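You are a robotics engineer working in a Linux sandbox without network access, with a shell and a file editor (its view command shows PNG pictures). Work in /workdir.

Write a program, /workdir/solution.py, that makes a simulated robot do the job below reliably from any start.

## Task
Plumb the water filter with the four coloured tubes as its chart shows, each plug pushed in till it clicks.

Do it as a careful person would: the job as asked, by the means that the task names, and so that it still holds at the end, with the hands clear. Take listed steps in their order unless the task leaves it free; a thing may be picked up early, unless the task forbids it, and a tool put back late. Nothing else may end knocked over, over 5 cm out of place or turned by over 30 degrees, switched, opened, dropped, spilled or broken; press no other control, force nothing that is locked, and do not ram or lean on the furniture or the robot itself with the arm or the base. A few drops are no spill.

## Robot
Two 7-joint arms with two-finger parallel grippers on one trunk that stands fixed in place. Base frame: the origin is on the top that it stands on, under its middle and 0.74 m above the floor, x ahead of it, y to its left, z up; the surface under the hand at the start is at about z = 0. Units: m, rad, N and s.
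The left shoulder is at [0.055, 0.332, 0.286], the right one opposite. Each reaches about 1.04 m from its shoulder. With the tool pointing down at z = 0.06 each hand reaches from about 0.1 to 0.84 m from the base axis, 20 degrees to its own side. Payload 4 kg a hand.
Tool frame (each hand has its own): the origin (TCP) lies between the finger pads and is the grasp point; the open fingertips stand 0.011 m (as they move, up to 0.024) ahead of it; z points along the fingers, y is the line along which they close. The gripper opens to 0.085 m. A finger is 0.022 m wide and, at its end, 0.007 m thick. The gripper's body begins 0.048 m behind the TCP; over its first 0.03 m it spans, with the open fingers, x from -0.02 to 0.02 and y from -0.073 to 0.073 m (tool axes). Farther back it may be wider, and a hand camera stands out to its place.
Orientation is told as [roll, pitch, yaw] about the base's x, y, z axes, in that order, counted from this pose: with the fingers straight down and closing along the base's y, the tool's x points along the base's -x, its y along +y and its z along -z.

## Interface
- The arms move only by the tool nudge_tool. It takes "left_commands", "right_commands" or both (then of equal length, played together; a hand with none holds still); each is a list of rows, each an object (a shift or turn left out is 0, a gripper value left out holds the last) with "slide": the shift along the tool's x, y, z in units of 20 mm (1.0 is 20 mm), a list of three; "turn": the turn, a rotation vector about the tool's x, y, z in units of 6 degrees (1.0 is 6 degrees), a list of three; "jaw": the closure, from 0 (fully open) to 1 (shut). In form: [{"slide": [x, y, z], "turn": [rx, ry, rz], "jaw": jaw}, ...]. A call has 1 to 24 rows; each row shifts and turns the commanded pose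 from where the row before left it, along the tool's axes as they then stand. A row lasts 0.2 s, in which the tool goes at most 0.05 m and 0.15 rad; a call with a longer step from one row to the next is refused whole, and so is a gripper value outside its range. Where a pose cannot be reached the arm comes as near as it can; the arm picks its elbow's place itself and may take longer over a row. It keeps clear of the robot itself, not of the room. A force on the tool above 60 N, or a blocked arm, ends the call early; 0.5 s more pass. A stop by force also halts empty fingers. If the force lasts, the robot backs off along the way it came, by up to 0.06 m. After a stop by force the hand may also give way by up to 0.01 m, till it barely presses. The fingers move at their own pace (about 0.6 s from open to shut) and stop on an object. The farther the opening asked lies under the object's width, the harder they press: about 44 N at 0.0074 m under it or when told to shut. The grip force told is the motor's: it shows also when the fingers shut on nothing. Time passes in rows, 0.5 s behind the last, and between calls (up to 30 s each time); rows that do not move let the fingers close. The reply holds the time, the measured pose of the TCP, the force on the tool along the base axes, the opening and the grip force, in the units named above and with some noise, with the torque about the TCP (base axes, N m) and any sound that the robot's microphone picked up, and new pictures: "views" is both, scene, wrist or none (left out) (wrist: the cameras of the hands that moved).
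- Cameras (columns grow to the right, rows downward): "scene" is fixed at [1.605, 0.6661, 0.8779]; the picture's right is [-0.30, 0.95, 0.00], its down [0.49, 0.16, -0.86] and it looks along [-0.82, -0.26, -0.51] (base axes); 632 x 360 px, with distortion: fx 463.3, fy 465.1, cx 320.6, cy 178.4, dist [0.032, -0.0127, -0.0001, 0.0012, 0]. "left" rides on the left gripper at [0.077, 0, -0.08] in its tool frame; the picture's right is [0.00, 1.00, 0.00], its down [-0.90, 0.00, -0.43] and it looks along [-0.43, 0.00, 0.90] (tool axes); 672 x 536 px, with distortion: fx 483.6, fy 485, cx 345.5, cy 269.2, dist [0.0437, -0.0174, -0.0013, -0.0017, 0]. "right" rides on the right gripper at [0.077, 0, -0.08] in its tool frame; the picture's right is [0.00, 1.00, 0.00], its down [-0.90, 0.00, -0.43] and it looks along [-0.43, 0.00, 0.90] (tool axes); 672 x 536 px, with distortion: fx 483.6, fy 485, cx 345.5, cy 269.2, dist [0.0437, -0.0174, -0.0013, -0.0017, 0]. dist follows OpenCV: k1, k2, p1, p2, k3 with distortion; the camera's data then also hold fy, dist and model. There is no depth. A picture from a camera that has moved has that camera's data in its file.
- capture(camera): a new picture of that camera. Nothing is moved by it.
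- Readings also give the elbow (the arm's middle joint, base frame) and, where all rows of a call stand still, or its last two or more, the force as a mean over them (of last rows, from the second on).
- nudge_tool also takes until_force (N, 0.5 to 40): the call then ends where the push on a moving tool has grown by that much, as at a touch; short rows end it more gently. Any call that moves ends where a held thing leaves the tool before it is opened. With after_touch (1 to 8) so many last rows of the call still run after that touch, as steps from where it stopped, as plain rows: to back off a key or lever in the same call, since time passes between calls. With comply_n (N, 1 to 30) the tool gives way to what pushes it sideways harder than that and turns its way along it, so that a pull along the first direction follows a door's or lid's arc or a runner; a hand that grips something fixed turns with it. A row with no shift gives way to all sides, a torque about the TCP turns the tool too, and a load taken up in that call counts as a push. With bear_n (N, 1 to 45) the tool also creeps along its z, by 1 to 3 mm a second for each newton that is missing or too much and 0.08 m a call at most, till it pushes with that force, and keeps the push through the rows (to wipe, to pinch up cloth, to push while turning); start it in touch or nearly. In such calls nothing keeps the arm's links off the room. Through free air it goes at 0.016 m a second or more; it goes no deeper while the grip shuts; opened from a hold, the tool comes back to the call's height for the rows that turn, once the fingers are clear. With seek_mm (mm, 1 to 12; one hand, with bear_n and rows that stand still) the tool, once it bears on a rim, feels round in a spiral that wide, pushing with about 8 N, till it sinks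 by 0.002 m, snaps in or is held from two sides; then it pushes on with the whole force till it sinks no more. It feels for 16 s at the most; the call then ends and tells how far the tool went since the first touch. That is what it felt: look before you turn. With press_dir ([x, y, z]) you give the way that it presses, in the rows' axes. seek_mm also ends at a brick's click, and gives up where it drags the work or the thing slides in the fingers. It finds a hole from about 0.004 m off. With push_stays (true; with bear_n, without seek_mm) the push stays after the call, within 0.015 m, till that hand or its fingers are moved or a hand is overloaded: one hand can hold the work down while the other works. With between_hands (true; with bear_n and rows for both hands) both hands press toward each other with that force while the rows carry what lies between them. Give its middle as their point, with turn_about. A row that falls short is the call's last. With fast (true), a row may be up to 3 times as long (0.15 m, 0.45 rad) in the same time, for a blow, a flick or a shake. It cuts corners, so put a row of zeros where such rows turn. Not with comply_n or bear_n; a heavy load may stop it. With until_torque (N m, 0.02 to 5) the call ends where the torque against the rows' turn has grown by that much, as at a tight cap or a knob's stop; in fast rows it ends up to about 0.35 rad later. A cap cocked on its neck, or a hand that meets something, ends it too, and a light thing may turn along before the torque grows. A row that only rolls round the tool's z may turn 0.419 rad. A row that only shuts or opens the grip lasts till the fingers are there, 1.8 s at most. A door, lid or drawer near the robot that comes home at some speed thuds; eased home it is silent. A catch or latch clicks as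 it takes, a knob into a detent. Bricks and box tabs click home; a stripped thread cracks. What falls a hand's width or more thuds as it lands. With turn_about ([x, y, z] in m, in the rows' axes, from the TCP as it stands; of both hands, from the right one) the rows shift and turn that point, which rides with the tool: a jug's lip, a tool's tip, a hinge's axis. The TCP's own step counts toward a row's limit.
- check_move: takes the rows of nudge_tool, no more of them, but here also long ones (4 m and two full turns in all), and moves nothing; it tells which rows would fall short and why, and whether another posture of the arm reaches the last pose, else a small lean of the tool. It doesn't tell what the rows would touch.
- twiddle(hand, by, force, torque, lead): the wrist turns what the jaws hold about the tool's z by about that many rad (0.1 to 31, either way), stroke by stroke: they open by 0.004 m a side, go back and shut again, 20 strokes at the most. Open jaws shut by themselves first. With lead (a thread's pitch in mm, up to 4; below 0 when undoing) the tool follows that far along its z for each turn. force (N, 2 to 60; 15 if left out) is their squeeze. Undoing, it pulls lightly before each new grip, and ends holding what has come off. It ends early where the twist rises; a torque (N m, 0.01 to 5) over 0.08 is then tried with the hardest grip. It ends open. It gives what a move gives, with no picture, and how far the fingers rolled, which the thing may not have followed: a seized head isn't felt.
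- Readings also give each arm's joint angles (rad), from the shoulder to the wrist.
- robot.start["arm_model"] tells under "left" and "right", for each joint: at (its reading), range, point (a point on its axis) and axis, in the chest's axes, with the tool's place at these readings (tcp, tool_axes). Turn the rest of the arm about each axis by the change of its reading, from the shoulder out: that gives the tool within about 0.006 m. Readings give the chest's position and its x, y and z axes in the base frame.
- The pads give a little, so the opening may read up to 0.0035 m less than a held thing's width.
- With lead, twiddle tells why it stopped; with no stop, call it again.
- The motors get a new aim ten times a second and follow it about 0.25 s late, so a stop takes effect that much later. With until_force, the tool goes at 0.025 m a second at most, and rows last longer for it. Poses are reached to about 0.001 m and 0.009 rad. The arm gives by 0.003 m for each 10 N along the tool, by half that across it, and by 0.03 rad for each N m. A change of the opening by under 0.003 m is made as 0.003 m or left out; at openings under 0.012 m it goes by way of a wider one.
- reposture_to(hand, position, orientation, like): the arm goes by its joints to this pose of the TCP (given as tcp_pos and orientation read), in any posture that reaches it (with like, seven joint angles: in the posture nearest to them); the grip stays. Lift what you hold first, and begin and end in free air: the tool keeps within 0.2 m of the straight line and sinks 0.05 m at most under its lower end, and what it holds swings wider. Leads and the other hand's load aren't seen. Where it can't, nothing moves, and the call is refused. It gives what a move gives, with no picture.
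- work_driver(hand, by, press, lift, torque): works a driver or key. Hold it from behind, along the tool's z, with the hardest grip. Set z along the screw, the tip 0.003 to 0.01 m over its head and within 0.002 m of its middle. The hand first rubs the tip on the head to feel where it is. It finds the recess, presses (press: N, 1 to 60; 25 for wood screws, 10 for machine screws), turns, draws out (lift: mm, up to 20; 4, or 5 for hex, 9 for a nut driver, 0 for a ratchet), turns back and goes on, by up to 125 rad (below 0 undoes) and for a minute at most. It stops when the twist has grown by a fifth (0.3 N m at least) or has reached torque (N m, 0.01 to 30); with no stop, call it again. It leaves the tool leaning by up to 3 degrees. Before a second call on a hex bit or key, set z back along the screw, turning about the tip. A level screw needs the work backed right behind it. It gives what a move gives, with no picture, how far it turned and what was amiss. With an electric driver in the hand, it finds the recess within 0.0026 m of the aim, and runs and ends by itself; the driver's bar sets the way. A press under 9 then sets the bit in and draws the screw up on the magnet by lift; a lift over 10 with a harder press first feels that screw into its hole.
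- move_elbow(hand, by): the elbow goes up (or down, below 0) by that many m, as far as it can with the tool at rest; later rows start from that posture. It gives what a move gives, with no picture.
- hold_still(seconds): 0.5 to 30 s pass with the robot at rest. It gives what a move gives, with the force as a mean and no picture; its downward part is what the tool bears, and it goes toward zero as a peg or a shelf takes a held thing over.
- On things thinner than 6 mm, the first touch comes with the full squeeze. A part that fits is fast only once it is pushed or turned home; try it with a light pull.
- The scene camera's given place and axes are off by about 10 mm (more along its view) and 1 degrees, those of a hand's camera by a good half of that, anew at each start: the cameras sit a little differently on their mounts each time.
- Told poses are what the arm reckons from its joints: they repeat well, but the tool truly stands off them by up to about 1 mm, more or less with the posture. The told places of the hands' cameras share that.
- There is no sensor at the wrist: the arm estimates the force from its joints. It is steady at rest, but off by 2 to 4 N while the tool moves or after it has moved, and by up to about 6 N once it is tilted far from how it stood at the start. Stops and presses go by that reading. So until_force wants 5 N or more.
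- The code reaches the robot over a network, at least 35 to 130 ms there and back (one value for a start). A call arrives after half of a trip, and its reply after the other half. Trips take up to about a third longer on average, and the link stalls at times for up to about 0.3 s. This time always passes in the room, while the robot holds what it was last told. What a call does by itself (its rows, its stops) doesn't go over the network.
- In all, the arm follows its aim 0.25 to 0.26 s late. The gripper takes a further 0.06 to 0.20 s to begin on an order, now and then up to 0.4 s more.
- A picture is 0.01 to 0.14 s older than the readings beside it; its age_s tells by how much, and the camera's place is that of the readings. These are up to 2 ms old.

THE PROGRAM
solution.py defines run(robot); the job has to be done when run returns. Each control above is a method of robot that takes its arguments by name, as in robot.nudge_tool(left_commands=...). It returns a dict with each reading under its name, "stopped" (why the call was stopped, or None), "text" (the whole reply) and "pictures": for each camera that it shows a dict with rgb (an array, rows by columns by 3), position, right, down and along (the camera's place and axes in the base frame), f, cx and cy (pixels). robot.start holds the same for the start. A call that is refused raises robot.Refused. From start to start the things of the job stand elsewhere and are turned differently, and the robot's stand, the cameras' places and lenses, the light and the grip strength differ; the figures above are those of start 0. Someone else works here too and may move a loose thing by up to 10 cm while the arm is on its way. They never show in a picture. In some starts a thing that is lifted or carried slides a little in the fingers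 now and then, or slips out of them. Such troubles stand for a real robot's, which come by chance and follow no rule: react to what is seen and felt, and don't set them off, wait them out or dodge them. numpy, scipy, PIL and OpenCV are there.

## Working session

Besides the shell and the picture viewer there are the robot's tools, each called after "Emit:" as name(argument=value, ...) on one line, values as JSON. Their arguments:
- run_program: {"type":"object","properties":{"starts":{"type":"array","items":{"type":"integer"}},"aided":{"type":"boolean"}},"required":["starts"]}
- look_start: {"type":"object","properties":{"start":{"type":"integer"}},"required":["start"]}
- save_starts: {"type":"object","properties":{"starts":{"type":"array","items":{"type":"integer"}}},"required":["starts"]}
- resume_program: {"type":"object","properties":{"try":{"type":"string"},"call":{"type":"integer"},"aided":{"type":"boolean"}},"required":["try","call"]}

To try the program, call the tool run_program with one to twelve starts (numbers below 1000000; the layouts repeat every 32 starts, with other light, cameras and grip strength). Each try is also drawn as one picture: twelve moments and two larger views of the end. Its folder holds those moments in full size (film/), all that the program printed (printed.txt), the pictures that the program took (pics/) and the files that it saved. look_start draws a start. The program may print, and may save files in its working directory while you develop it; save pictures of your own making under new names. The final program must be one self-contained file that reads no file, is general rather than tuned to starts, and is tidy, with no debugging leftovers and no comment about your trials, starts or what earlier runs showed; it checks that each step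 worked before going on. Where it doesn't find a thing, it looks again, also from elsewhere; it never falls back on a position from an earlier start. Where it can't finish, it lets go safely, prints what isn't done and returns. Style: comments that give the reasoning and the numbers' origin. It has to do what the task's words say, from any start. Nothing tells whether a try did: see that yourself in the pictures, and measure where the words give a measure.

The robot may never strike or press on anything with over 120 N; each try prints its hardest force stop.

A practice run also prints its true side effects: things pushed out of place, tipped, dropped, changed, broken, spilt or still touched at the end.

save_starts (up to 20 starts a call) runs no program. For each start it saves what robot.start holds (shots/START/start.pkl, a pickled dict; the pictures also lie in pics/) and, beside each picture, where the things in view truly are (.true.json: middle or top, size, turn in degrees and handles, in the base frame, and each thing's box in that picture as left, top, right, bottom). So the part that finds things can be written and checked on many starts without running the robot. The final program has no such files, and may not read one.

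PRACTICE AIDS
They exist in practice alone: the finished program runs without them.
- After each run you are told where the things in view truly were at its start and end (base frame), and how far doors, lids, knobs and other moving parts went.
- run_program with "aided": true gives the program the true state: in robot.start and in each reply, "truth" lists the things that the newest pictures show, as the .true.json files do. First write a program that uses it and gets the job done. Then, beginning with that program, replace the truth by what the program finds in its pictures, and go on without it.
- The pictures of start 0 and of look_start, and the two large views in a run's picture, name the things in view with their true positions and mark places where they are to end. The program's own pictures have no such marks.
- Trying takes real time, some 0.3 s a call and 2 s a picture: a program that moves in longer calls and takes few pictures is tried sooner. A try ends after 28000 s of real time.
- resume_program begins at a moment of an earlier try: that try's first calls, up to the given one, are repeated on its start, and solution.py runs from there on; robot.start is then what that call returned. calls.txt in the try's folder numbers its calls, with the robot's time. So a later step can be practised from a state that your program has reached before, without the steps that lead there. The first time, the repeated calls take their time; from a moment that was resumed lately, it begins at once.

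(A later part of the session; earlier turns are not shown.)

```bash
cd /workdir && wc -l src/* && cat src/g_hand.py
```

```text
  117 src/a_head.py
   65 src/b_locate.py
   80 src/c_sockets.py
  247 src/d_plugs.py
  296 src/e_arm.py
   90 src/f_start.py
  350 src/g_hand.py
  170 src/h_job.py
   59 src/z_try.py
 1474 total


# ---------------------------------------------------------------- taking hold

TILT = 20                 # keeps the hand off the canisters and the spout while a level plug goes in
PLUG_SIZE, TUBE_SIZE = 0.016, 0.006
TRAVEL = 0.07             # fingertips at this height pass over the plugs that are in
ROLLS = (0, 7, -7, 14, -14, 21, -21)


def raised(pose, height):
    """The pose moved straight up or down till the fingertips are at this height."""
    return pose[0] + (height - pose[0][2] - FINGERTIP * pose[1][2, 2]) * Z, pose[1]


def drawn_back(pose):
    """The pose drawn back along the fingers till their tips are at travelling height, by 4 cm at least."""
    far = (raised(pose, TRAVEL)[0][2] - pose[0][2]) / -pose[1][2, 2]
    return pose[0] - max(far, 0.04) * pose[1][:, 2], pose[1]


class Grip:
    """A way to take a plug or a tube from above, with the fingers 8 mm wider than it. Their tips reach
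    past its axis by sink, or as far as keeps their corners 1 mm off the table. They stay behind its
    middle by back: 2 mm keep them off the face when a plug is home. The cost says how much a plainer
    grip is preferred, in metres of gap."""

    def __init__(self, thing, size=PLUG_SIZE, tilt=TILT, roll=0.0, aside=0.0, back=0.002, sink=0.006, flip=False):
        self.thing, self.size, self.opening, self.lean = thing, size, size + 0.008, (tilt, roll, flip)
        level = axes_along(thing.axes[:, 0])
        axes = level @ hand_axes(tilt, roll, 0 if flip else 180)
        middle = thing.middle - back * level[:, 0] + aside * axes[:, 1]
        corner = 0.011 * abs(axes[2, 0]) + (self.opening / 2 + 0.007) * abs(axes[2, 1])
        drop = min(sink, middle[2] - corner - 0.001)
        self.sink, self.lowest = drop / -axes[2, 2], middle[2] - drop - corner
        self.pose = middle + (self.sink - FINGERTIP) * axes[:, 2], axes
        self.cost = 0.00005 * abs(roll) + 0.3 * abs(aside) + 0.2 * abs(back) - 0.2 * self.sink - 0.6 * min(self.sink, 0.001)

    def gap(self, points, own):
        """The least room that the fingers have on their way down, leaving out a few stray points. A finger
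        is 7 mm thick at its end and 12 mm a little higher; only the thing's own colour may lie between them."""
        x, y, z = ((points - self.pose[0]) @ self.pose[1]).T
        x, y = np.abs(x), np.abs(y) - self.opening / 2
        outer = 0.007 + np.clip(0.4 * (FINGERTIP - z), 0, 0.005)
        gaps = np.max([x - 0.011, y - outer, z - FINGERTIP, np.where(own, -y, -1.0)], axis=0)
        if self.lowest > TUBE_SIZE - 0.0005:
            # The tips pass over tubes on the table, though the cloud shows these up to 12 mm high.
            gaps = gaps[points[:, 2] > 0.012]
        corners = self.pose[0] + [(a, b, FINGERTIP) for a in (-0.011, 0.011) for b in (-0.02, 0.02)] @ self.pose[1].T
        return min(np.sort(np.r_[gaps, np.ones(6)])[5], corners[:, 0].min() + 0.002)


def plug_grips(plug):
    """Grips that can take a plug into its socket."""
    return [Grip(plug, PLUG_SIZE, TILT, roll, aside, back, sink) for roll in ROLLS
            for aside in (0.0, 0.0015, -0.0015) for back in (0.002, 0.005) for sink in (0.006, 0.002, -0.0016)]


def handles(scene, plug):
    """Grips that can move a plug: on itself or on its tube, the nearer the better, from either side."""
    leans = [(tilt, roll, flip) for tilt, roll in ((0, 0), (18, 0), (-18, 0), (0, 12), (0, -12)) for flip in (False, True)]
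    grips = [Grip(plug, PLUG_SIZE, tilt, roll, 0.0, back, sink, flip) for tilt, roll, flip in leans
             for back in (0.0, 0.007, -0.007) for sink in (0.004, 0.001) if plug.match > 0.8]
    for number, place in enumerate(scene.trace(plug)[:40]):
        for tilt, roll, flip in leans:
            grips.append(Grip(place, TUBE_SIZE, tilt, roll, back=0.0, flip=flip))
            grips[-1].cost += 0.0005 + 0.00015 * number + 0.00004 * abs(tilt)
    for grip in grips:
        grip.cost += 0.001 * (grip.pose[1][0, 0] < 0.2)
    return grips


def best_grip(arm, scene, grips):
    """The grip within the arm's reach that has the best gap (3 mm is plenty) for its cost, and that gap."""
    rated = []
    for thing, group in itertools.groupby(grips, lambda grip: grip.thing):
        near = np.linalg.norm(scene.points[:, :2] - thing.middle[:2], axis=1) < 0.06
        points, last = scene.points[near], scene.views[-1]
        # A point that the latest view shows in the thing's colour is part of it or lies under it.
        own = (scene.colours[near] == thing.colour) | (last.sample(last.tints[0], points)[:, thing.colour] > 0.5)
        rated += [(grip, grip.gap(points, own)) for grip in group if grip.sink > -0.002]

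    def worth_of(grip, gap):
        return min(gap, 0.003, 3 * gap) - grip.cost

    best, best_worth, rooms = (None, -1.0), -1.0, {}
    for grip, gap in sorted(rated, key=lambda r: -worth_of(*r)):
        if worth_of(grip, gap) < best_worth or len(rooms) > 80:
            break
        if (grip.thing, grip.lean) not in rooms:
            rooms[grip.thing, grip.lean] = arm.room_at(grip.pose, drawn_back(grip.pose))
        room = rooms[grip.thing, grip.lean]
        worth = worth_of(grip, gap) - 0.2 * max(0.0, 0.015 - room)
        if room > 0.003 and worth > best_worth:
            best, best_worth = (grip, gap), worth
    return best


def hover(arm, grip):
    """Goes over a grip with the fingers ready, and gives the view from there."""
    arm.open_to(grip.opening)
    arm.move(drawn_back(grip.pose), [grip.pose])
    return arm.look()


def take(arm, grip):
    """Goes down to a grip and shuts the fingers, unless they have landed on something."""
    if abs(arm.width - grip.opening) > 0.003:
        arm.open_to(grip.opening)
    arm.move(drawn_back(grip.pose), [grip.pose])
    if arm.rehearse(arm.joints, [grip.pose]) < -0.005:
        raise Trouble("no clear way for the arm")
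    arm.slide(grip.pose, 0.005, until_force=8)
    short = (grip.pose[0] - arm.pose[0]) @ grip.pose[1][:, 2]
    log("down short %.1f" % (1000 * short), arm.force)
    if short > max(grip.sink, 0.0) + 0.002:
        raise Trouble("the fingers landed on something")
    arm.open_to(0.0)
    log("width", arm.width)
    if not -0.003 < arm.width - grip.size < 0.0013:
        raise Trouble("the fingers missed")
    arm.holding = True


def let_go(arm):
    """Opens the fingers and draws them back. A bent tube springs round and would wedge in a narrow opening."""
    arm.open_to(min(arm.width + 0.008, FULL_OPENING) if not arm.holding else 0.034)
    arm.holding = False
    arm.move(drawn_back(arm.aim), step=0.015)


def set_down(arm):
    """Lowers what is held till it rests, clear of the face, and lets go of it."""
    if arm.holding:
        arm.slide((arm.aim[0] + max(0.0, 0.08 - arm.aim[0][0]) * X, arm.aim[1]), 0.005, until_force=8)
        arm.slide(raised(arm.aim, 0.009), 0.005, until_force=6)
    let_go(arm)


# ---------------------------------------------------------------- freeing a plug

def free_place(arm, scene, plug, grip, rest, margin):
    """Where to take a grip so that the plug comes to lie in the open, within reach and toward the face:
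    the hand's pose, and whether the fingers can get there along the table. rest is the place that the
    tube's spring draws the plug to, or None."""
    handle = grip.thing.middle
    riding = cKDTree([p[:2] for p in (plug.at(TIP * X), plug.middle, *(place.middle for place in scene.trace(plug)[:22]))])
    stays = (scene.colours != plug.colour) | (riding.query(scene.points[:, :2])[0] > 0.018)
    others = cKDTree(np.vstack([np.unique(scene.points[stays, :2], axis=0), (9.0, 9.0)]))

    def clearance(points):
        return np.minimum(others.query(points[..., :2])[0], points[..., 0] + 0.02).min(axis=-1)

    def over(values, limit):
        return np.maximum(values - limit, 0.0)

    shifts = np.mgrid[-0.14:0.141:0.01, -0.2:0.201:0.01, 0:1].reshape(3, -1).T
    way_is_free = clearance(handle + shifts[:, None] * np.linspace(0.15, 1, 12)[:, None]) > grip.size / 2 + 0.009
    hand_cost = np.linalg.norm(shifts, axis=1) + 0.04 * ~way_is_free + 8 * over(0.022, clearance((handle + shifts)[:, None]))
    # The plug follows a pull in full, but across the tube it lags: by 45 mm at 150 mm from the grip,
    # and like a beam's end with the cube of that length.
    lever = plug.middle - handle
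    lag, along = 0.045 * (np.linalg.norm(lever) / 0.15) ** 3, plug.axes[:, 0]
    options = []
    for angle in np.radians(np.arange(-60, 61, 15)):
        moved = shifts + turn(angle * Z) @ lever - lever
        across = moved - np.outer(moved @ along, along)
        moved -= across * np.minimum(1, lag / (np.linalg.norm(across, axis=1, keepdims=True) + 1e-6))
        middle, yaw = plug.middle + moved, plug.yaw + angle
        body = middle[:, None] + np.outer((-0.02, 0.0, 0.02), turn(angle * Z) @ along)
        astray = np.linalg.norm(middle[:, :2] - np.clip(middle[:, :2], (0.05, -0.24), (0.19, 0.15)), axis=1)
        cost = (hand_cost + 0.04 * abs(angle) + 0.1 * over(abs(yaw), 0.9) + 4 * astray + 8 * over(margin, clearance(body))
                + 8 * over(0.02, np.linalg.norm(moved, axis=1) + 0.03 * abs(angle)))
        if rest is not None:
            # Friction holds a plug no farther out than where it has been dragged to.
            strain = np.linalg.norm(middle - rest, axis=1) + 0.06 * abs(yaw)
            cost += 4 * over(strain, max(0.12, np.linalg.norm(plug.middle - rest) + 0.06 * abs(plug.yaw) - 0.02))
        options += [(cost[n], angle, n) for n in np.argsort(cost)[:12]]
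    for cost, angle, n in sorted(options):
        spin = turn(angle * Z)
        pose = handle + shifts[n] + spin @ (grip.pose[0] - handle), spin @ grip.pose[1]
        if arm.room_at(pose, drawn_back(pose)) > 0.005:
            log("free place", 1000 * shifts[n], round(np.degrees(angle)), "cost %.3f" % cost, way_is_free[n], "to", 1000 * (handle + shifts[n] + spin @ lever))
            return pose, way_is_free[n]
    raise Trouble("no free place for the plug")


def free_plug(arm, scene, plug, rest, margin):
    """Brings a plug that the fingers cannot get at into the open."""
    grip, gap = best_grip(arm, scene, handles(scene, plug))
    if grip is not None:
        scene.add(hover(arm, grip))
        grip, gap = best_grip(arm, scene, handles(scene, plug))
    if grip is None or gap < -0.004:
        raise Trouble("no room for the fingers on the tube")
    log("handle", grip.thing, grip.size, grip.lean, "sink %.1f gap %.1f" % (1000 * grip.sink, 1000 * gap))
    goal, along_table = free_place(arm, scene, plug, grip, rest, margin)
    take(arm, grip)
    for pose in grip.pose, goal:
        arm.move((pose[0] + 0.003 * Z, pose[1]) if along_table else raised(pose, TRAVEL - 0.01), step=0.01, until_force=9)
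    arm.slide((goal[0] + 0.001 * Z, goal[1]), 0.005, until_force=6)
    let_go(arm)


# ---------------------------------------------------------------- plugging in

STAND_OFF = 0.015         # from here the camera sees past the stem to its socket
DEPTH = TIP - HOME        # how deep the stem is in once it has clicked
# How the hand rocks a plug that jams under the push, as (metres lower, degrees of pitch).
# The tilted pads push a little above the axis, so it mostly wants its body lower.
ROCKING = [(0.001, 0), (0.004, 1), (0.006, 3), (0.0, 0), (-0.003, -3)]


class Held:
    """A plug in the hand, kept in the tool's axes."""

    def __init__(self, plug, pose):
        self.colour = plug.colour
        self.middle, self.axes = pose[1].T @ (plug.middle - pose[0]), pose[1].T @ plug.axes

    def plug(self, pose):
        return Plug(self.colour, pose[0] + pose[1] @ self.middle, pose[1] @ self.axes)

    def pose_for(self, tip, roll):
        """The hand's pose that points the plug at the face with its tip at a place."""
        axes = hand_axes(TILT, roll)
        axes = Rotation.align_vectors([-X], [axes @ self.axes[:, 0]])[0].as_matrix() @ axes
        return tip - axes @ (self.middle + TIP * self.axes[:, 0]), axes


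def take_plug(arm, grip):
    take(arm, grip)
    # The pads centre the plug and turn it till two flats lie against them.
    held = Held(grip.thing, arm.pose)
    along = unit(held.axes[:, 0] * (1, 0, 1))
    held.middle, held.axes = held.middle * (1, 0, 1), np.c_[along, Y, np.cross(along, Y)]
    return held


def over_socket(home):
    return raised((home[0] + 0.045 * X, home[1]), TRAVEL)


def socket_roll(arm, held, socket):
    """The least roll of the hand at which the arm has good room at a socket, else the roomiest."""
    rooms = {}
    for roll in (*ROLLS, 30, -30):
        home = held.pose_for(SOCKETS[socket] - DEPTH * X, roll)
        rooms[roll] = arm.room_at(home, over_socket(home))
        if rooms[roll] > 0.012:
            break
    if max(rooms.values()) < 0.002:
        raise Trouble("the socket is out of reach")
    return max(rooms, key=rooms.get)


def push_home(arm, mouth):
    """Pushes the plug, whose stem is in its socket, till it clicks; tells whether it did. The arm and
    the pads give about 1 mm for each 1.5 N."""
    position, axes = arm.pose[0], arm.aim[1]
    ahead = 0.0
    arm.heard.clear()

    def push(lower, pitch):
        nonlocal ahead
        ahead = min(ahead + np.clip((24 - arm.force[0]) / 1500, -0.002, 0.004), 0.042)
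        spin = turn(np.radians(pitch) * Y)
        stopped = arm.slide((mouth + spin @ (position - mouth) - ahead * X - lower * Z, spin @ axes), 0.004)
        return stopped or any("snap" in sound for sound in arm.heard)

    ended = False
    while not ended and arm.force[0] < 19 and ahead < 0.04:
        ended = push(*ROCKING[0])
    for rock in ROCKING[1:]:
        ended = ended or push(*rock)
    log("push", arm.heard, "ahead %.1f" % (1000 * ahead), arm.force)
    arm.slide(arm.pose, 0.005)
    return any("snap" in sound for sound in arm.heard)


def find_hole(arm, held, socket, roll):
    """Looks at the plug in the hand and at its socket, and moves the stem in till it bears. Gives the
    socket's mouth as the arm reckons it, or None if the stem is not in."""
    view = arm.look()
    seen = fit_edges(view, held.plug(arm.pose), np.array([0.0025, 0.0008, 0.002]), np.array([0.02, 0.08, 0.02]))
    mouth = SOCKETS[socket] + socket_shift(view)
    log("before", held.plug(arm.pose), "seen", seen, "shift", 1000 * (mouth - SOCKETS[socket]))
    held = Held(seen, arm.pose)

    def depth():
        return mouth[0] - held.plug(arm.pose).at(TIP * X)[0]

    arm.slide(held.pose_for(mouth + 0.005 * X, roll), 0.004, until_force=7)
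    arm.slide(held.pose_for(mouth - 0.013 * X, roll), 0.003, until_force=7)
    log("touch", "depth %.1f" % (1000 * depth()), 1000 * (held.plug(arm.pose).at(TIP * X) - mouth), arm.force)
    if depth() < 0.004:
        tip = held.middle + TIP * held.axes[:, 0]
        stopped = arm.play([{}, {}], bear_n=10, seek_mm=4, press_dir=(arm.aim[1].T @ -X).tolist(), turn_about=tip.tolist())
        arm.aim = arm.pose
        log("SEEK", "depth %.1f" % (1000 * depth()), 1000 * (held.plug(arm.pose).at(TIP * X) - mouth), stopped)
    return mouth if depth() > 0.004 else None


def plug_in(arm, grip, socket):
    """Takes a plug to its socket and pushes it in; tells whether it clicked."""
    roll = socket_roll(arm, Held(grip.thing, Grip(grip.thing).pose), socket)
    held = take_plug(arm, grip)
    before, home = (held.pose_for(SOCKETS[socket] + out * X, roll) for out in (STAND_OFF, -DEPTH))
    # A tube that snags must not be torn from its plug, nor pull another plug out, which takes over 10 N.
    arm.move(drawn_back(arm.aim), step=0.01, until_force=9)
    arm.move(over_socket(home), [before, home], 0.015, until_force=9)
    for _ in range(2):
        arm.move(before, [home], 0.01, until_force=9)
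        log("carried", "roll", roll, arm.force, arm.width)
        if arm.width < 0.0145:
            raise Trouble("the plug slipped out of the fingers")
        mouth = find_hole(arm, held, socket, roll)
        if mouth is not None:
            clicked = push_home(arm, mouth)
            let_go(arm)
            # A fresh grip takes the strain off a plug that has jammed.
            return clicked or press_home(arm, held.colour, socket)
        arm.slide((arm.aim[0] + 0.008 * X, arm.aim[1]), 0.004)
    raise Trouble("the stem did not find its socket")


def stands_out(view, colour, socket):
    """The plug in a socket as a near view shows it, and how far it stands out from home."""
    shift = socket_shift(view)
    guess = plug_at_socket(colour, socket, 0.003)
    guess.middle += shift
    plug = fit_plug([view], guess, np.array([0.005, 0.0007, 0.0004]), np.array([0.3, 0.02, 0.02]))
    log("seated", plug, 1000 * shift)
    return plug, plug.middle[0] - shift[0] - HOME


def press_home(arm, colour, socket):
    """Sees to a plug that is in its socket but perhaps not home: one that has not clicked stands out
    by 4 mm or more. Tells whether it is home."""
    plug = plug_at_socket(colour, socket, 0.003)
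    roll = socket_roll(arm, Held(plug, Grip(plug).pose), socket)
    plug, out = stands_out(hover(arm, Grip(plug, roll=roll)), colour, socket)
    if plug.match < 0.8:
        raise Trouble("the plug is not in its socket")
    if out < 0.002:
        return True
    take_plug(arm, Grip(plug, roll=roll))
    clicked = push_home(arm, plug.at((HOME + out) * X))
    let_go(arm)
    return clicked
```

```bash
cd /workdir && cat src/h_job.py src/z_try.py build.sh brief.sh
```

```text
# ---------------------------------------------------------------- the job

# Overlapping views of the table; they are staggered, so that a tube's height shows whichever way it runs.
SURVEY = [hand_pose(0.12, -0.21, 0.25, -12), hand_pose(0.17, -0.09, 0.25, -12), hand_pose(0.23, -0.05, 0.24, 0, 10),
          hand_pose(0.11, 0.02, 0.25, -12, 12), hand_pose(0.15, 0.13, 0.23, -12, 17)]


def survey(arm):
    views = []
    for pose in SURVEY if arm.aim[0][1] < -0.03 else SURVEY[::-1]:
        arm.move(pose)
        if not views:
            arm.open_to(FULL_OPENING)
        views.append(arm.look())
    return Scene(views)


def find_loose(scene, colour, sockets):
    """The loose plugs of a tube, from left to right. If none shows, the tube is followed from its
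    plugged end, and its far end is taken for the plug."""
    plugged = [socket for socket in sockets if scene.colour_in(socket) == colour]
    plugs = []
    for rough in scene.loose_plugs(colour)[:4]:
        views = scene.views_of(rough)
        if views and len(plugs + plugged) < 2 and all(np.linalg.norm(rough.middle - plug.middle) > 0.015 for plug in plugs):
            plug = fit_plug(views, rough, np.array([0.003, 0.003, 0.004]), np.array([0.05, 0.1, 0.15]))
            log("  loose", rough, plug)
            if rough.match + plug.match > 1.6 and plug.middle[2] > 0:
                plugs.append(plug)
    if not plugs and len(plugged) == 1:
        plugs = [Plug(colour, end.middle, end.axes @ FACING) for end in scene.trace(plug_at_socket(colour, plugged[0]))[-1:]]
    return sorted(plugs, key=lambda plug: plug.middle[1])


def look_closer(arm, scene, plug, grip):
    """The plug as it shows from over a grip on it. The scene takes that view in."""
    view = hover(arm, grip)
    places = plug.middle + np.mgrid[-0.008:0.009:0.002, -0.008:0.009:0.002, 0:1].reshape(3, -1).T
    near = [found for found in match_plugs([view], plug.colour, places) if found.axes[:, 0] @ plug.axes[:, 0] > 0.8]
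    if not near:
        raise Trouble("the plug has moved")
    plug = fit_plug([view, *scene.views_of(plug)], plug, np.array([0.003, 0.003, 0.003]), np.array([0.05, 0.1, 0.1]))
    free = plug
    if plug.middle[2] < LYING + 0.002 and abs(plug.axes[2, 0]) < 0.08:
        # One that lies flat on the table is told best by the near view alone.
        flat = Plug(plug.colour, np.r_[plug.middle[:2], LYING], axes_along(plug.axes[:, 0] * (1, 1, 0)))
        plug = fit_plug([view], flat, np.array([0.002, 0.002, 0.0002]), np.array([0.05, 0.01, 0.1]))
    log("closer", near[0], free, plug)
    if plug.match < 0.75:
        raise Trouble("the plug has moved")
    scene.add(view)
    return plug


class Tube:
    """One of the four tubes: its two sockets, and how the work on it has gone since its last click."""

    def __init__(self, colour, chart):
        self.colour = colour
        self.sockets = [socket for socket, wanted in enumerate(chart) if wanted == colour]
        self.rounds = self.setbacks = 0
        left, right = SOCKET_Y[self.sockets]
        # Plugged in, it hovers over the table as half an ellipse, 0.185 deep.
        angles = np.linspace(0, np.pi, 60)
        self.loop = np.c_[0.185 * np.sin(angles), (left + right) / 2 + (right - left) / 2 * np.cos(angles)]

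    def choices(self, scene):
        """The steps that could come next, as (plug, socket, the places that the fingers will have to get at)."""
        plugs = find_loose(scene, self.colour, self.sockets)
        empty = [socket for socket in self.sockets if scene.colour_in(socket) is None]
        if len(empty) < 2:
            return [(plug, socket, [plug.middle[:2]]) for plug in plugs for socket in empty]
        steps = []
        for end, side in ((0, 1), (-1, -1)) if plugs else ():
            plug, socket = plugs[end], empty[end]
            # The other plug must stay on its own side, or the tube would cross itself. It is dragged
            # along to within 0.21 of the socket.
            apart = side * (plugs[-1 - end].middle[1] - SOCKET_Y[socket])
            if apart > 0.03:
                steps.append((plug, socket, [plug.middle[:2], (0.11, SOCKET_Y[socket] + side * np.clip(apart, 0.08, 0.21))]))
        return steps

    def rest(self, scene):
        """Where the loose plug would lie without friction, if the other is in: a tube springs back to a U 0.08 wide."""
        for socket, side in zip(self.sockets, (1, -1)):
            if scene.colour_in(socket) == self.colour:
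                return np.array([0.03, SOCKET_Y[socket] + 0.08 * side, LYING])
        return None


def next_step(arm, scene, tubes):
    """The tube, plug and socket to do next. A tube that is half done is finished first, as it sprawls
    over the others, and one that has given much trouble waits. Else the order is taken in which the
    finished loops come nearest to no place that the fingers have yet to get at."""
    done = [tube for tube in tubes if all(scene.colour_in(socket) == tube.colour for socket in tube.sockets)]
    choices = {tube: steps for tube in tubes if tube not in done and (steps := tube.choices(scene))}
    if not choices:
        raise Trouble("no loose plug shows")

    def hindrance(step, earlier):
        return sum(1 - ramp(np.linalg.norm(tube.loop - place, axis=1).min(), 0.02, 0.045)
                   for tube in (*done, *earlier) for place in step[2])

    def rank(tube, step):
        later = min(sum(min(hindrance(other, (tube, *order[:n])) for other in choices[order[n]]) for n in range(len(order)))
                    for order in itertools.permutations(set(choices) - {tube}))
        gap = best_grip(arm, scene, plug_grips(step[0]))[1]
        far = abs(step[0].middle[1] - SOCKET_Y[step[1]])
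        log("  rank", step[0], step[1], "now %.2f later %.2f gap %.1f" % (hindrance(step, ()), later, 1000 * gap))
        return hindrance(step, ()) + later + 1.5 * (1 - ramp(gap, -0.004, 0.001)) - 0.5 * far

    def urgency(tube):
        return tube.rounds // 4, tube.rest(scene) is None

    first = min(map(urgency, choices))
    tube, step = min(((tube, step) for tube in choices if urgency(tube) == first for step in choices[tube]), key=lambda c: rank(*c))
    return tube, step[0], step[1]


def fetch(arm, scene, tube, plug, socket):
    """Plugs in a loose plug, or else brings it to where that can be done. Tells whether it clicked."""
    if tube.setbacks < 2 and plug.match > 0:
        grip, gap = best_grip(arm, scene, plug_grips(plug))
        if grip is not None:
            plug = look_closer(arm, scene, plug, grip)
            grip, gap = best_grip(arm, scene, plug_grips(plug))
        # The cloud is a little fatter than the tubes, so when it takes long a tighter grip is worth a try.
        if grip is not None and gap > -0.0005 * min(tube.rounds, 6):
            log("grip", grip.lean, "sink %.1f gap %.1f" % (1000 * grip.sink, 1000 * gap))
            return plug_in(arm, grip, socket)
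        log("FREE gap %.1f" % (1000 * gap))
    tube.setbacks = 0
    free_plug(arm, scene, plug, tube.rest(scene), 0.03 + 0.003 * (tube.rounds % 4))
    return False


def plumb(arm, chart, home):
    """Looks at the table and does the next thing, till all plugs are in. home is the set of sockets
    whose plugs are known to have clicked and still show there."""
    tubes = [Tube(colour, chart) for colour in range(len(COLOURS))]
    for _ in range(36):
        scene = survey(arm)
        filled = {socket for socket, colour in enumerate(chart) if scene.colour_in(socket) == colour}
        home &= filled
        log("=== t", arm.reading["clock"], "filled", filled, "home", home if home != filled else "")
        if len(home) == len(SOCKETS):
            return
        tube, clicked = None, False
        try:
            if filled - home:
                socket = min(filled - home, key=lambda s: tubes[chart[s]].rounds)
                tube = tubes[chart[socket]]
                clicked = press_home(arm, tube.colour, socket)
            else:
                tube, plug, socket = next_step(arm, scene, tubes)
                log("next", plug, socket)
                clicked = fetch(arm, scene, tube, plug, socket)
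        except Trouble as trouble:
            log("TROUBLE", trouble)
            if tube:
                tube.setbacks += 1
            if arm.aim[0][2] < 0.15:
                set_down(arm)
        if clicked:
            home.add(socket)
            tube.rounds = tube.setbacks = 0
        elif tube:
            tube.rounds += 1


def log(*things):
    def show(t):
        if isinstance(t, Plug):
            return "<%s %.1f %.1f %.1f yaw %.1f pitch %.1f m%.2f>" % (COLOURS[t.colour][0], *(1000 * t.middle), np.degrees(t.yaw), np.degrees(np.arcsin(t.axes[2, 0])), t.match)
        if isinstance(t, np.ndarray):
            return str((t.round(4) if np.abs(t).max() < 0.05 else t.round(2)).tolist())
        return str(t)[:160]
    with open("log.txt", "a") as f:
        f.write(" ".join(show(t) for t in things) + "\n")


def spy():
    import pickle
    note, look, play, reposture = Arm.note, Arm.look, Arm.play, Arm.reposture
    state = {"n": 0, "what": ""}

    def noting(arm, reply):
        out = note(arm, reply)
        state["n"] += 1
        p, A = arm.pose
        log("   .", state["n"], "t%.0f" % reply["clock"], state["what"], "p", (1000 * p).round(1).tolist(), "off", (1000 * (p - arm.aim[0])).round(1).tolist(),
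            np.degrees(turn_vector(A @ arm.aim[1].T)).round(1).tolist(), "F", arm.force.round(1).tolist(), "w", arm.width, "q", arm.joints.round(2).tolist(), "room %.3f" % arm.room(arm.joints),
            *[l[:90] for l in reply["text"].splitlines() if l.startswith("heard")], ("STOP " + out[:100]) if out else "")
        return out

    def looking(arm):
        view = look(arm)
        state["n"] += 1
        log("   . %d LOOK" % state["n"])
        pickle.dump(({k: v for k, v in view.picture.items() if k != "rgb"}, arm.frame.numbers, arm.mount, arm.pose, arm.width), open("look%03d.pkl" % state["n"], "wb"))
        return view

    def playing(arm, rows, **o):
        state["what"] = "rows%d%s" % (len(rows), ",".join(o))
        return play(arm, rows, **o)

    def reposturing(arm, *a):
        state["what"] = "repost"
        return reposture(arm, *a)
    Arm.note, Arm.look, Arm.play, Arm.reposture = noting, looking, playing, reposturing


def run(robot):
    import traceback
    spy()
    try:
        frame = locate_filter(robot.start["pictures"]["scene"])
        arm = get_ready(robot, frame)
        measure_filter(arm)
        chart = read_chart(arm)
        home = set()
        plumb(arm, chart, home)
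        log('RESULT', sorted(home))
        print('home', len(home))
    except Exception as e:
        open("log.txt", "a").write(traceback.format_exc())
        print("CRASH", repr(e)[:100])
#!/bin/bash
cd /workdir; cat src/[a-y]_*.py ${1:+src/$1} > solution.py
#!/bin/bash
# brief.sh rundir-tag [pattern to drop]
grep -v '^   \.' $(ls -d runs/*$1 | tail -1)/log.txt | grep -Ev "^(rims|CAL|overview|  loose|width|carried|closer|  rank|${2:-zzz})" | sed 's/np.int64//g' | cut -c1-${W:-170}
```

```bash
cd /workdir && cat src/a_head.py src/b_locate.py src/c_sockets.py src/f_start.py
```

```text
"""Plumb the water filter: find it, read its chart, and plug in the four tubes with one hand.

Nearly everything is reckoned in the filter's frame: the origin lies on the table under the middle
of the face with the sockets, x points out of that face, y along it to a viewer's right, z up.
Lengths are in metres. The sizes of the filter and the plugs were measured in hand-camera pictures.
"""
import functools
import itertools

import cv2
import numpy as np
from scipy.optimize import least_squares
from scipy.spatial import ConvexHull, cKDTree
from scipy.spatial.transform import Rotation

X, Y, Z = np.eye(3)
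COLOURS = ("red", "yellow", "green", "blue")

# The filter: eight sockets in a row, each a dark disc round a hole, and above them the chart,
# which draws that row to a smaller scale as eight black dots with a coloured line under each.
SOCKET_Y = np.array([-0.215, -0.146, -0.094, -0.026, 0.026, 0.094, 0.146, 0.215])
SOCKETS = np.c_[np.zeros(8), SOCKET_Y, np.full(8, 0.040)]
DISC_RADIUS = 0.011
CHART_X = -0.091
DOTS = np.c_[np.full(8, CHART_X), 0.813 * SOCKET_Y, np.full(8, 0.414)]
DOT_RADIUS = 0.0058


# ---------------------------------------------------------------- geometry and cameras

def turn(vector):
    """The rotation matrix of a rotation vector."""
    return cv2.Rodrigues(np.asarray(vector, float))[0]


def turn_vector(matrix):
    return Rotation.from_matrix(matrix).as_rotvec()


def unit(vector):
    return vector / np.linalg.norm(vector)


class Frame:
    """An upright frame that stands on the table, given by its place and yaw in the base frame."""

    def __init__(self, x=0.0, y=0.0, yaw=0.0):
        self.numbers = np.array([x, y, yaw])
        self.origin = np.array([x, y, 0.0])
        self.axes = turn(yaw * Z)

    def from_base(self, points):
        return (np.asarray(points) - self.origin) @ self.axes

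    def to_base(self, points):
        return np.asarray(points) @ self.axes.T + self.origin


class View:
    """A picture and its camera in a frame. mount is how the camera truly sits, as a shift and a
    rotation vector in the camera's own axes."""

    def __init__(self, picture, frame=Frame(), mount=np.zeros(6)):
        self.picture = picture
        self.rgb = picture["rgb"]
        told = Rotation.from_matrix(np.array([picture[k] for k in ("right", "down", "along")]).T).as_matrix()
        self.position = frame.from_base(picture["position"] + told @ mount[:3])
        self.axes = frame.axes.T @ told @ turn(mount[3:])
        self.focal = np.array([picture["f"], picture.get("fy", picture["f"])])
        self.centre = np.array([picture["cx"], picture["cy"]])
        self.dist = np.array(picture.get("dist", np.zeros(5)), float)
        self.blind = np.zeros(self.rgb.shape[:2], np.uint8)

    def project(self, points):
        """Pixels of points (any shape, x y z last); those behind or far beside the camera land outside."""
        local = (points - self.position) @ self.axes
        depth = np.maximum(local[..., 2], 1e-4)
        x, y = np.clip(local[..., 0] / depth, -1.5, 1.5), np.clip(local[..., 1] / depth, -1.5, 1.5)
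        k1, k2, p1, p2, k3 = self.dist
        r2 = np.minimum(x * x + y * y, 2.0)
        gain = 1 + r2 * (k1 + r2 * (k2 + r2 * k3))
        u = x * gain + 2 * p1 * x * y + p2 * (r2 + 2 * x * x)
        v = y * gain + p1 * (r2 + 2 * y * y) + 2 * p2 * x * y
        return np.stack([u, v], -1) * self.focal + self.centre

    def ray(self, pixel):
        flat = cv2.undistortPoints(((np.asarray(pixel, float) - self.centre) / self.focal).reshape(1, 1, 2),
                                   np.eye(3), self.dist).ravel()
        return self.axes @ np.r_[flat, 1.0]

    def sample(self, image, points):
        """What an image of the picture's size holds where these points appear; NaN beside it."""
        return read_pixels(image, self.project(points))

    def cover(self, corners):
        """Marks the part of the picture that a solid hides."""
        cv2.fillConvexPoly(self.blind, cv2.convexHull(self.project(corners).astype(np.int32)), 1)

    def tints(self):
        return tint_maps(self)


def read_pixels(image, pixels):
    """Bilinear look-up at pixels of any shape."""
    flat = pixels.reshape(-1, 2).astype(np.float32)
    count, row = len(flat), 1024          # remap takes no side over 32767, so fold the list into rows
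    flat = np.pad(flat, ((0, row - count % row), (0, 0))).reshape(-1, row, 2)
    values = cv2.remap(image, flat, None, cv2.INTER_LINEAR, borderValue=(np.nan,) * 4)
    return values.reshape((-1,) + image.shape[2:])[:count].reshape(pixels.shape[:-1] + image.shape[2:])


def log_colour(rgb, blur):
    """Log RGB: light and colour cast then only add a constant. The 10 keeps dark noise down."""
    return np.log(cv2.GaussianBlur(rgb.astype(np.float32), (0, 0), blur) + 10)


# ---------------------------------------------------------------- finding the filter roughly

# Coloured patches as (middle, ways to white next to it, log colour against that white, weight).
LABELS = [((-0.017, y, 0.152), [(0, 0, 0.055), (0, 0, -0.045)], colour, 2.0) for y, colour in
          ((-0.12, (-1.0, -1.0, -1.0)), (0.0, (-0.12, -0.5, -1.2)), (0.12, (-1.0, -0.25, -0.25)))]
SWATCHES = [((CHART_X, -0.177, z), [(0, -0.026, 0)], colour, 1.0) for z, colour in
            ((0.323, (-0.2, -1.6, -1.6)), (0.299, (0.0, -0.15, -1.8)),
             (0.275, (-1.6, -0.4, -1.1)), (0.251, (-1.6, -0.85, 0.0)))]
SPOTS = ([(s, [(0, 0.02, 0), (0, -0.02, 0), (0, 0, 0.017)], (-1.0, -1.0, -1.0), 0.7) for s in SOCKETS]
         + [(d, [(0, 0.014, 0), (0, -0.014, 0)], (-1.0, -1.0, -1.0), 0.4) for d in DOTS])


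def patch_score(view, image, poses, patches):
    """How well the patches show at each pose (x, y, z, yaw) of the filter. A hidden patch only
    fails to add its share, so an arm in front of the filter does no harm."""
    cos, sin = np.cos(poses[:, 3]), np.sin(poses[:, 3])

    def colour_at(p):
        placed = poses[:, :3] + np.c_[cos * p[0] - sin * p[1], sin * p[0] + cos * p[1], np.full(len(poses), p[2])]
        return view.sample(image, placed)

    shade_counts_half = np.eye(3) - 0.5 / 3
    total = 0
    for middle, ways, colour, weight in patches:
        expected = shade_counts_half @ colour
        inner = colour_at(middle)
        shares = []
        for way in ways:
            seen = np.nan_to_num(inner - colour_at(np.add(middle, way))) @ shade_counts_half
            size = np.linalg.norm(seen, axis=1) + 1e-6
            strength = np.tanh(2.5 * size / np.linalg.norm(expected))
            shares.append(strength * np.clip((seen @ unit(expected) / size - 0.6) / 0.35, 0, 1))
        total = total + weight * np.min(shares, axis=0)
    facing = (view.position[0] - poses[:, 0]) * cos + (view.position[1] - poses[:, 1]) * sin > 0.05
    return total * facing


def refine_place(view, image, pose):
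    """A shrinking random search round a pose of the filter; gives the best pose and its score."""
    random = np.random.default_rng(0)
    for spread, count in ((1.0, 5000), (0.4, 1500), (0.15, 500)):
        trials = np.vstack([pose, pose + spread * random.normal(size=(count, 4)) * (0.015, 0.015, 0.012, 0.1)])
        scores = patch_score(view, image, trials, LABELS + SWATCHES + SPOTS)
        pose = trials[scores.argmax()]
    return pose, scores.max()


def locate_filter(picture):
    """The filter's frame to a few centimetres, or None. A grid over everything within reach is tried
    on the big labels, then its best places are refined on all marks. The height is left free by
    3 cm, since a camera's axes may be a degree off. Half of the marks' weight must show."""
    view = View(picture)
    grid = np.stack(np.meshgrid(np.arange(0.1, 1.0, 0.02), np.arange(-0.9, 0.9, 0.02), (-0.025, 0, 0.025),
                                np.radians(np.arange(0, 360, 8))), -1).reshape(-1, 4)
    scores = patch_score(view, log_colour(view.rgb, 1.5), grid, LABELS)
    image = log_colour(view.rgb, 0.7)
    found = []
    for _ in range(25):
        pose = grid[scores.argmax()]
        scores[np.abs((grid - pose) / (0.035, 0.035, 0.03, 0.2)).max(axis=1) < 1] = 0
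        found.append(refine_place(view, image, pose))
    pose, score = max(found, key=lambda f: f[1])
    return Frame(*pose[[0, 1, 3]]) if score > 9.5 else None


# ---------------------------------------------------------------- sockets and calibration

def rim_pixels(view, shade, socket, reach, least):
    """Pixels on the rim of a socket's disc, sought within reach of where it should be; None unless
    that share (least) of the rim shows. shade is the picture's log brightness."""
    angles = np.linspace(0, 2 * np.pi, 60, endpoint=False)
    spokes = np.outer(np.cos(angles), Y) + np.outer(np.sin(angles), Z)
    steps = np.arange(-reach, reach + 1e-6, 0.0007)
    centres = socket + np.array([y * Y + z * Z for y in steps for z in steps])
    inner, outer = (view.sample(shade, centres[:, None] + (DISC_RADIUS + d) * spokes) for d in (-0.0013, 0.0013))
    centre = centres[np.clip(np.nan_to_num(outer - inner), 0, 0.4).sum(axis=1).argmax()]

    radii = DISC_RADIUS + np.linspace(-0.0025, 0.0025, 51)
    profile = np.exp(np.nan_to_num(view.sample(shade, centre + radii[:, None, None] * spokes)))
    dark, light = profile[:8].mean(axis=0), profile[-8:].mean(axis=0)
    # The rim lies where the brightness is half way from the disc's to the face's.
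    rim = radii[-1] - 0.005 * np.clip((profile - dark) / np.maximum(light - dark, 1e-3), 0, 1).mean(axis=0)
    good = (light > 1.3 * dark) & (dark > 5) & (np.abs(rim - DISC_RADIUS) < 0.0012)
    if good.mean() < least:
        return None
    terms = np.c_[spokes[:, 1:], np.ones(len(angles))]
    circle = least_squares(lambda c: (terms @ c - rim)[good], (0, 0, DISC_RADIUS), loss="cauchy", f_scale=0.0002).x
    good &= np.abs(terms @ circle - rim) < 0.0005
    return view.project(centre + rim[good, None] * spokes[good]) if good.mean() >= least else None


def find_rims(view, reach, least):
    """The rims in a view as (socket number, rays in the camera's axes) for each socket that shows."""
    shade = np.log(cv2.GaussianBlur(view.rgb.astype(np.float32).mean(axis=2), (0, 0), 0.6) + 2)
    rims = []
    for number, socket in enumerate(SOCKETS):
        pixels = rim_pixels(view, shade, socket, reach, least)
        if pixels is not None:
            rims.append((number, np.array([view.ray(p) for p in pixels]) @ view.axes))
    return rims


def rim_errors(position, axes, rims):
    """By how many mm the rays miss their rims on the face."""
    errors = []
    for number, rays in rims:
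        rays = rays @ axes.T
        hits = position - rays * (position[0] / rays[:, :1])
        errors.append(1000 * (np.linalg.norm(hits - SOCKETS[number], axis=1) - DISC_RADIUS))
    return np.concatenate(errors)


def socket_shift(view):
    """Where the sockets are in a view against where they should be: the arm stands off its reckoning
    by up to a millimetre, and differently in each posture."""
    rims = find_rims(view, 0.003, 0.4)
    if not rims:
        return np.zeros(3)
    return least_squares(lambda s: np.r_[0.5 * rim_errors(view.position - s / 1000, view.axes, rims), s],
                         np.zeros(3)).x / 1000


def finger_column(view, point):
    """The picture's column about which the fingers are symmetric, in the rows of a point between them."""
    column, row = view.project(point).astype(int)
    slopes = np.diff(log_colour(view.rgb, 1.0)[row - 12:row + 12].mean(axis=2), axis=1)
    mirrored = sum(np.convolve(slope, slope) for slope in slopes)[2 * column - 120:2 * column + 120]
    return column - 60 + (mirrored.argmin() + 1) / 2


def calibrate(sightings, frame):
    """The filter's frame, the camera's mount and the typical miss (mm) that explain sightings from
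    several sides: (picture, rims, a point between the fingers in the base frame, its column).
    The mount is held near nought by its stated scatter: 6 mm, more along the view, and 0.6 degrees."""
    def errors(numbers):
        placed, mount = Frame(*numbers[:3]), numbers[3:]
        parts = [mount / (0.006, 0.006, 0.012, 0.01, 0.01, 0.01)]
        for picture, rims, point, column in sightings:
            view = View(picture, placed, mount)
            # The points of one rim err together, so that they count as a few only.
            parts += [0.5 * rim_errors(view.position, view.axes, rims), view.project(placed.from_base(point))[:1] - column]
        return np.concatenate(parts)

    fit = least_squares(errors, np.r_[frame.numbers, np.zeros(6)], x_scale=0.01, loss="soft_l1", f_scale=0.5)
    return Frame(*fit.x[:3]), fit.x[3:], 2 * np.median(np.abs(fit.fun))
# ---------------------------------------------------------------- getting ready

def hand_pose(x, y, z, tilt=0.0, roll=0.0, yaw=0.0):
    return np.array([x, y, z]), hand_axes(tilt, roll, yaw)


# Poses from which the hand camera sees the face, from far to near and from different sides, so that
# an error of its mount cannot pass for a shift of the filter.
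OVERVIEW = hand_pose(0.14, -0.15, 0.33, 20, 0, -25)
FACE_VIEWS = [hand_pose(0.12, -0.06, 0.19, 20, 0, -35), hand_pose(0.10, 0.04, 0.17, 10, 10, 30),
              hand_pose(0.09, 0.09, 0.09, 20, 15, 0), hand_pose(0.11, -0.03, 0.09, 35, 0, -15),
              hand_pose(0.09, -0.12, 0.09, 15, 0, 10)]
CHART_VIEWS = [hand_pose(0.13, -0.20, 0.43, 63, 0, -35), hand_pose(0.10, -0.15, 0.41, 62, 0, -30),
               hand_pose(0.12, -0.25, 0.43, 60, 0, -45)]


def get_ready(robot, frame):
    """Takes the arm that is nearer to the sockets to the overview, and the other one out of its way."""
    arms = [Arm(robot, side) for side in ("left", "right")]
    for arm in arms:
        arm.set_frame(frame)
        arm.doubt = 0.03
    arm, idle = sorted(arms, key=lambda a: np.linalg.norm(a.joint_points[1] - 0.1 * X))
    if idle.pose[0][0] > -0.05:
        ahead = frame.axes @ (idle.pose[0] - idle.joint_points[1])
        for _ in range(2):
            idle.reposture(idle.joints - np.eye(7)[0] * np.arctan2(ahead[1], ahead[0]) * idle.joint_axes[0, 2] / 2)
    posture, room = arm.posture_for(OVERVIEW)
    if room < 0:
        raise Trouble("the filter is out of reach")
    x, y, z = arm.pose[0]
    if x < 0 and y > -0.295:
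        # A finger may be behind the board: lift the tips over its top, but no more, for the shelf.
        while z < 0.534:
            z = min(z + 0.04, 0.535)
            arm.reposture(arm.bend_to(arm.joints, np.array([x, y, z])))
    for joints in arm.blend(posture, [np.array([max(x, 0.09), min(y - 0.02, -0.15), z])]):
        arm.reposture(joints)
    arm.wrist_middle = arm.posture_for(hand_pose(0.1, 0.0, 0.1, 20))[0][6]
    return arm


def measure_filter(arm):
    """Sets the arm's frame and its camera's mount from the sockets' rims."""
    view = View(arm.look().picture)
    place, score = refine_place(view, log_colour(view.rgb, 1.5), np.insert(arm.frame.numbers, 2, 0.0))
    log("overview", place, score)
    if score > 6:
        arm.set_frame(Frame(*place[[0, 1, 3]]))
        arm.doubt = 0.01
    sightings = []
    for pose in FACE_VIEWS:
        if arm.posture_for(pose)[1] < 0:
            continue
        arm.move(pose)
        view = arm.look()
        rims = find_rims(view, 0.006 if len(sightings) > 1 else 0.02, 0.6)
        log("rims", [r[0] for r in rims])
        if len(rims) > 1:
            point = arm.pose[0] + 0.008 * arm.pose[1][:, 2]
            sightings.append((view.picture, rims, arm.frame.to_base(point), finger_column(view, point)))
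            frame, arm.mount, miss = calibrate(sightings, arm.frame)
            arm.set_frame(frame)
            log("CAL", *frame.numbers.round(5), *arm.mount.round(5), round(miss, 3))
    arm.doubt = 0.0


def chart_colours(view):
    """The colour of the line under each of the chart's dots, or None for one that does not show.
    Each line is sought 10 mm to either side, in a strip 12 to 17 mm under its dot."""
    image = log_colour(view.rgb, 0.6)
    strip = np.array([[y * Y - z * Z for z in np.linspace(0.012, 0.017, 6)] for y in np.linspace(-0.01, 0.01, 41)])
    inks = np.array([unit(np.subtract(swatch[2], np.mean(swatch[2]))) for swatch in SWATCHES])
    colours = []
    for dot in DOTS:
        seen = view.sample(image, dot + strip).mean(axis=1)
        likeness = (seen - np.median(seen, axis=0)) @ inks.T
        colours.append(int(likeness.max(axis=0).argmax()) if likeness.max() > 0.2 else None)
    return colours


def read_chart(arm):
    """The colour that belongs in each socket; a reading counts once it gives each tube two ends."""
    for pose in CHART_VIEWS:
        if arm.posture_for(pose)[1] > 0:
            arm.move(pose)
            colours = chart_colours(arm.look())
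            if all(colours.count(colour) == 2 for colour in range(len(COLOURS))):
                return colours
    raise Trouble("the chart could not be read")
```

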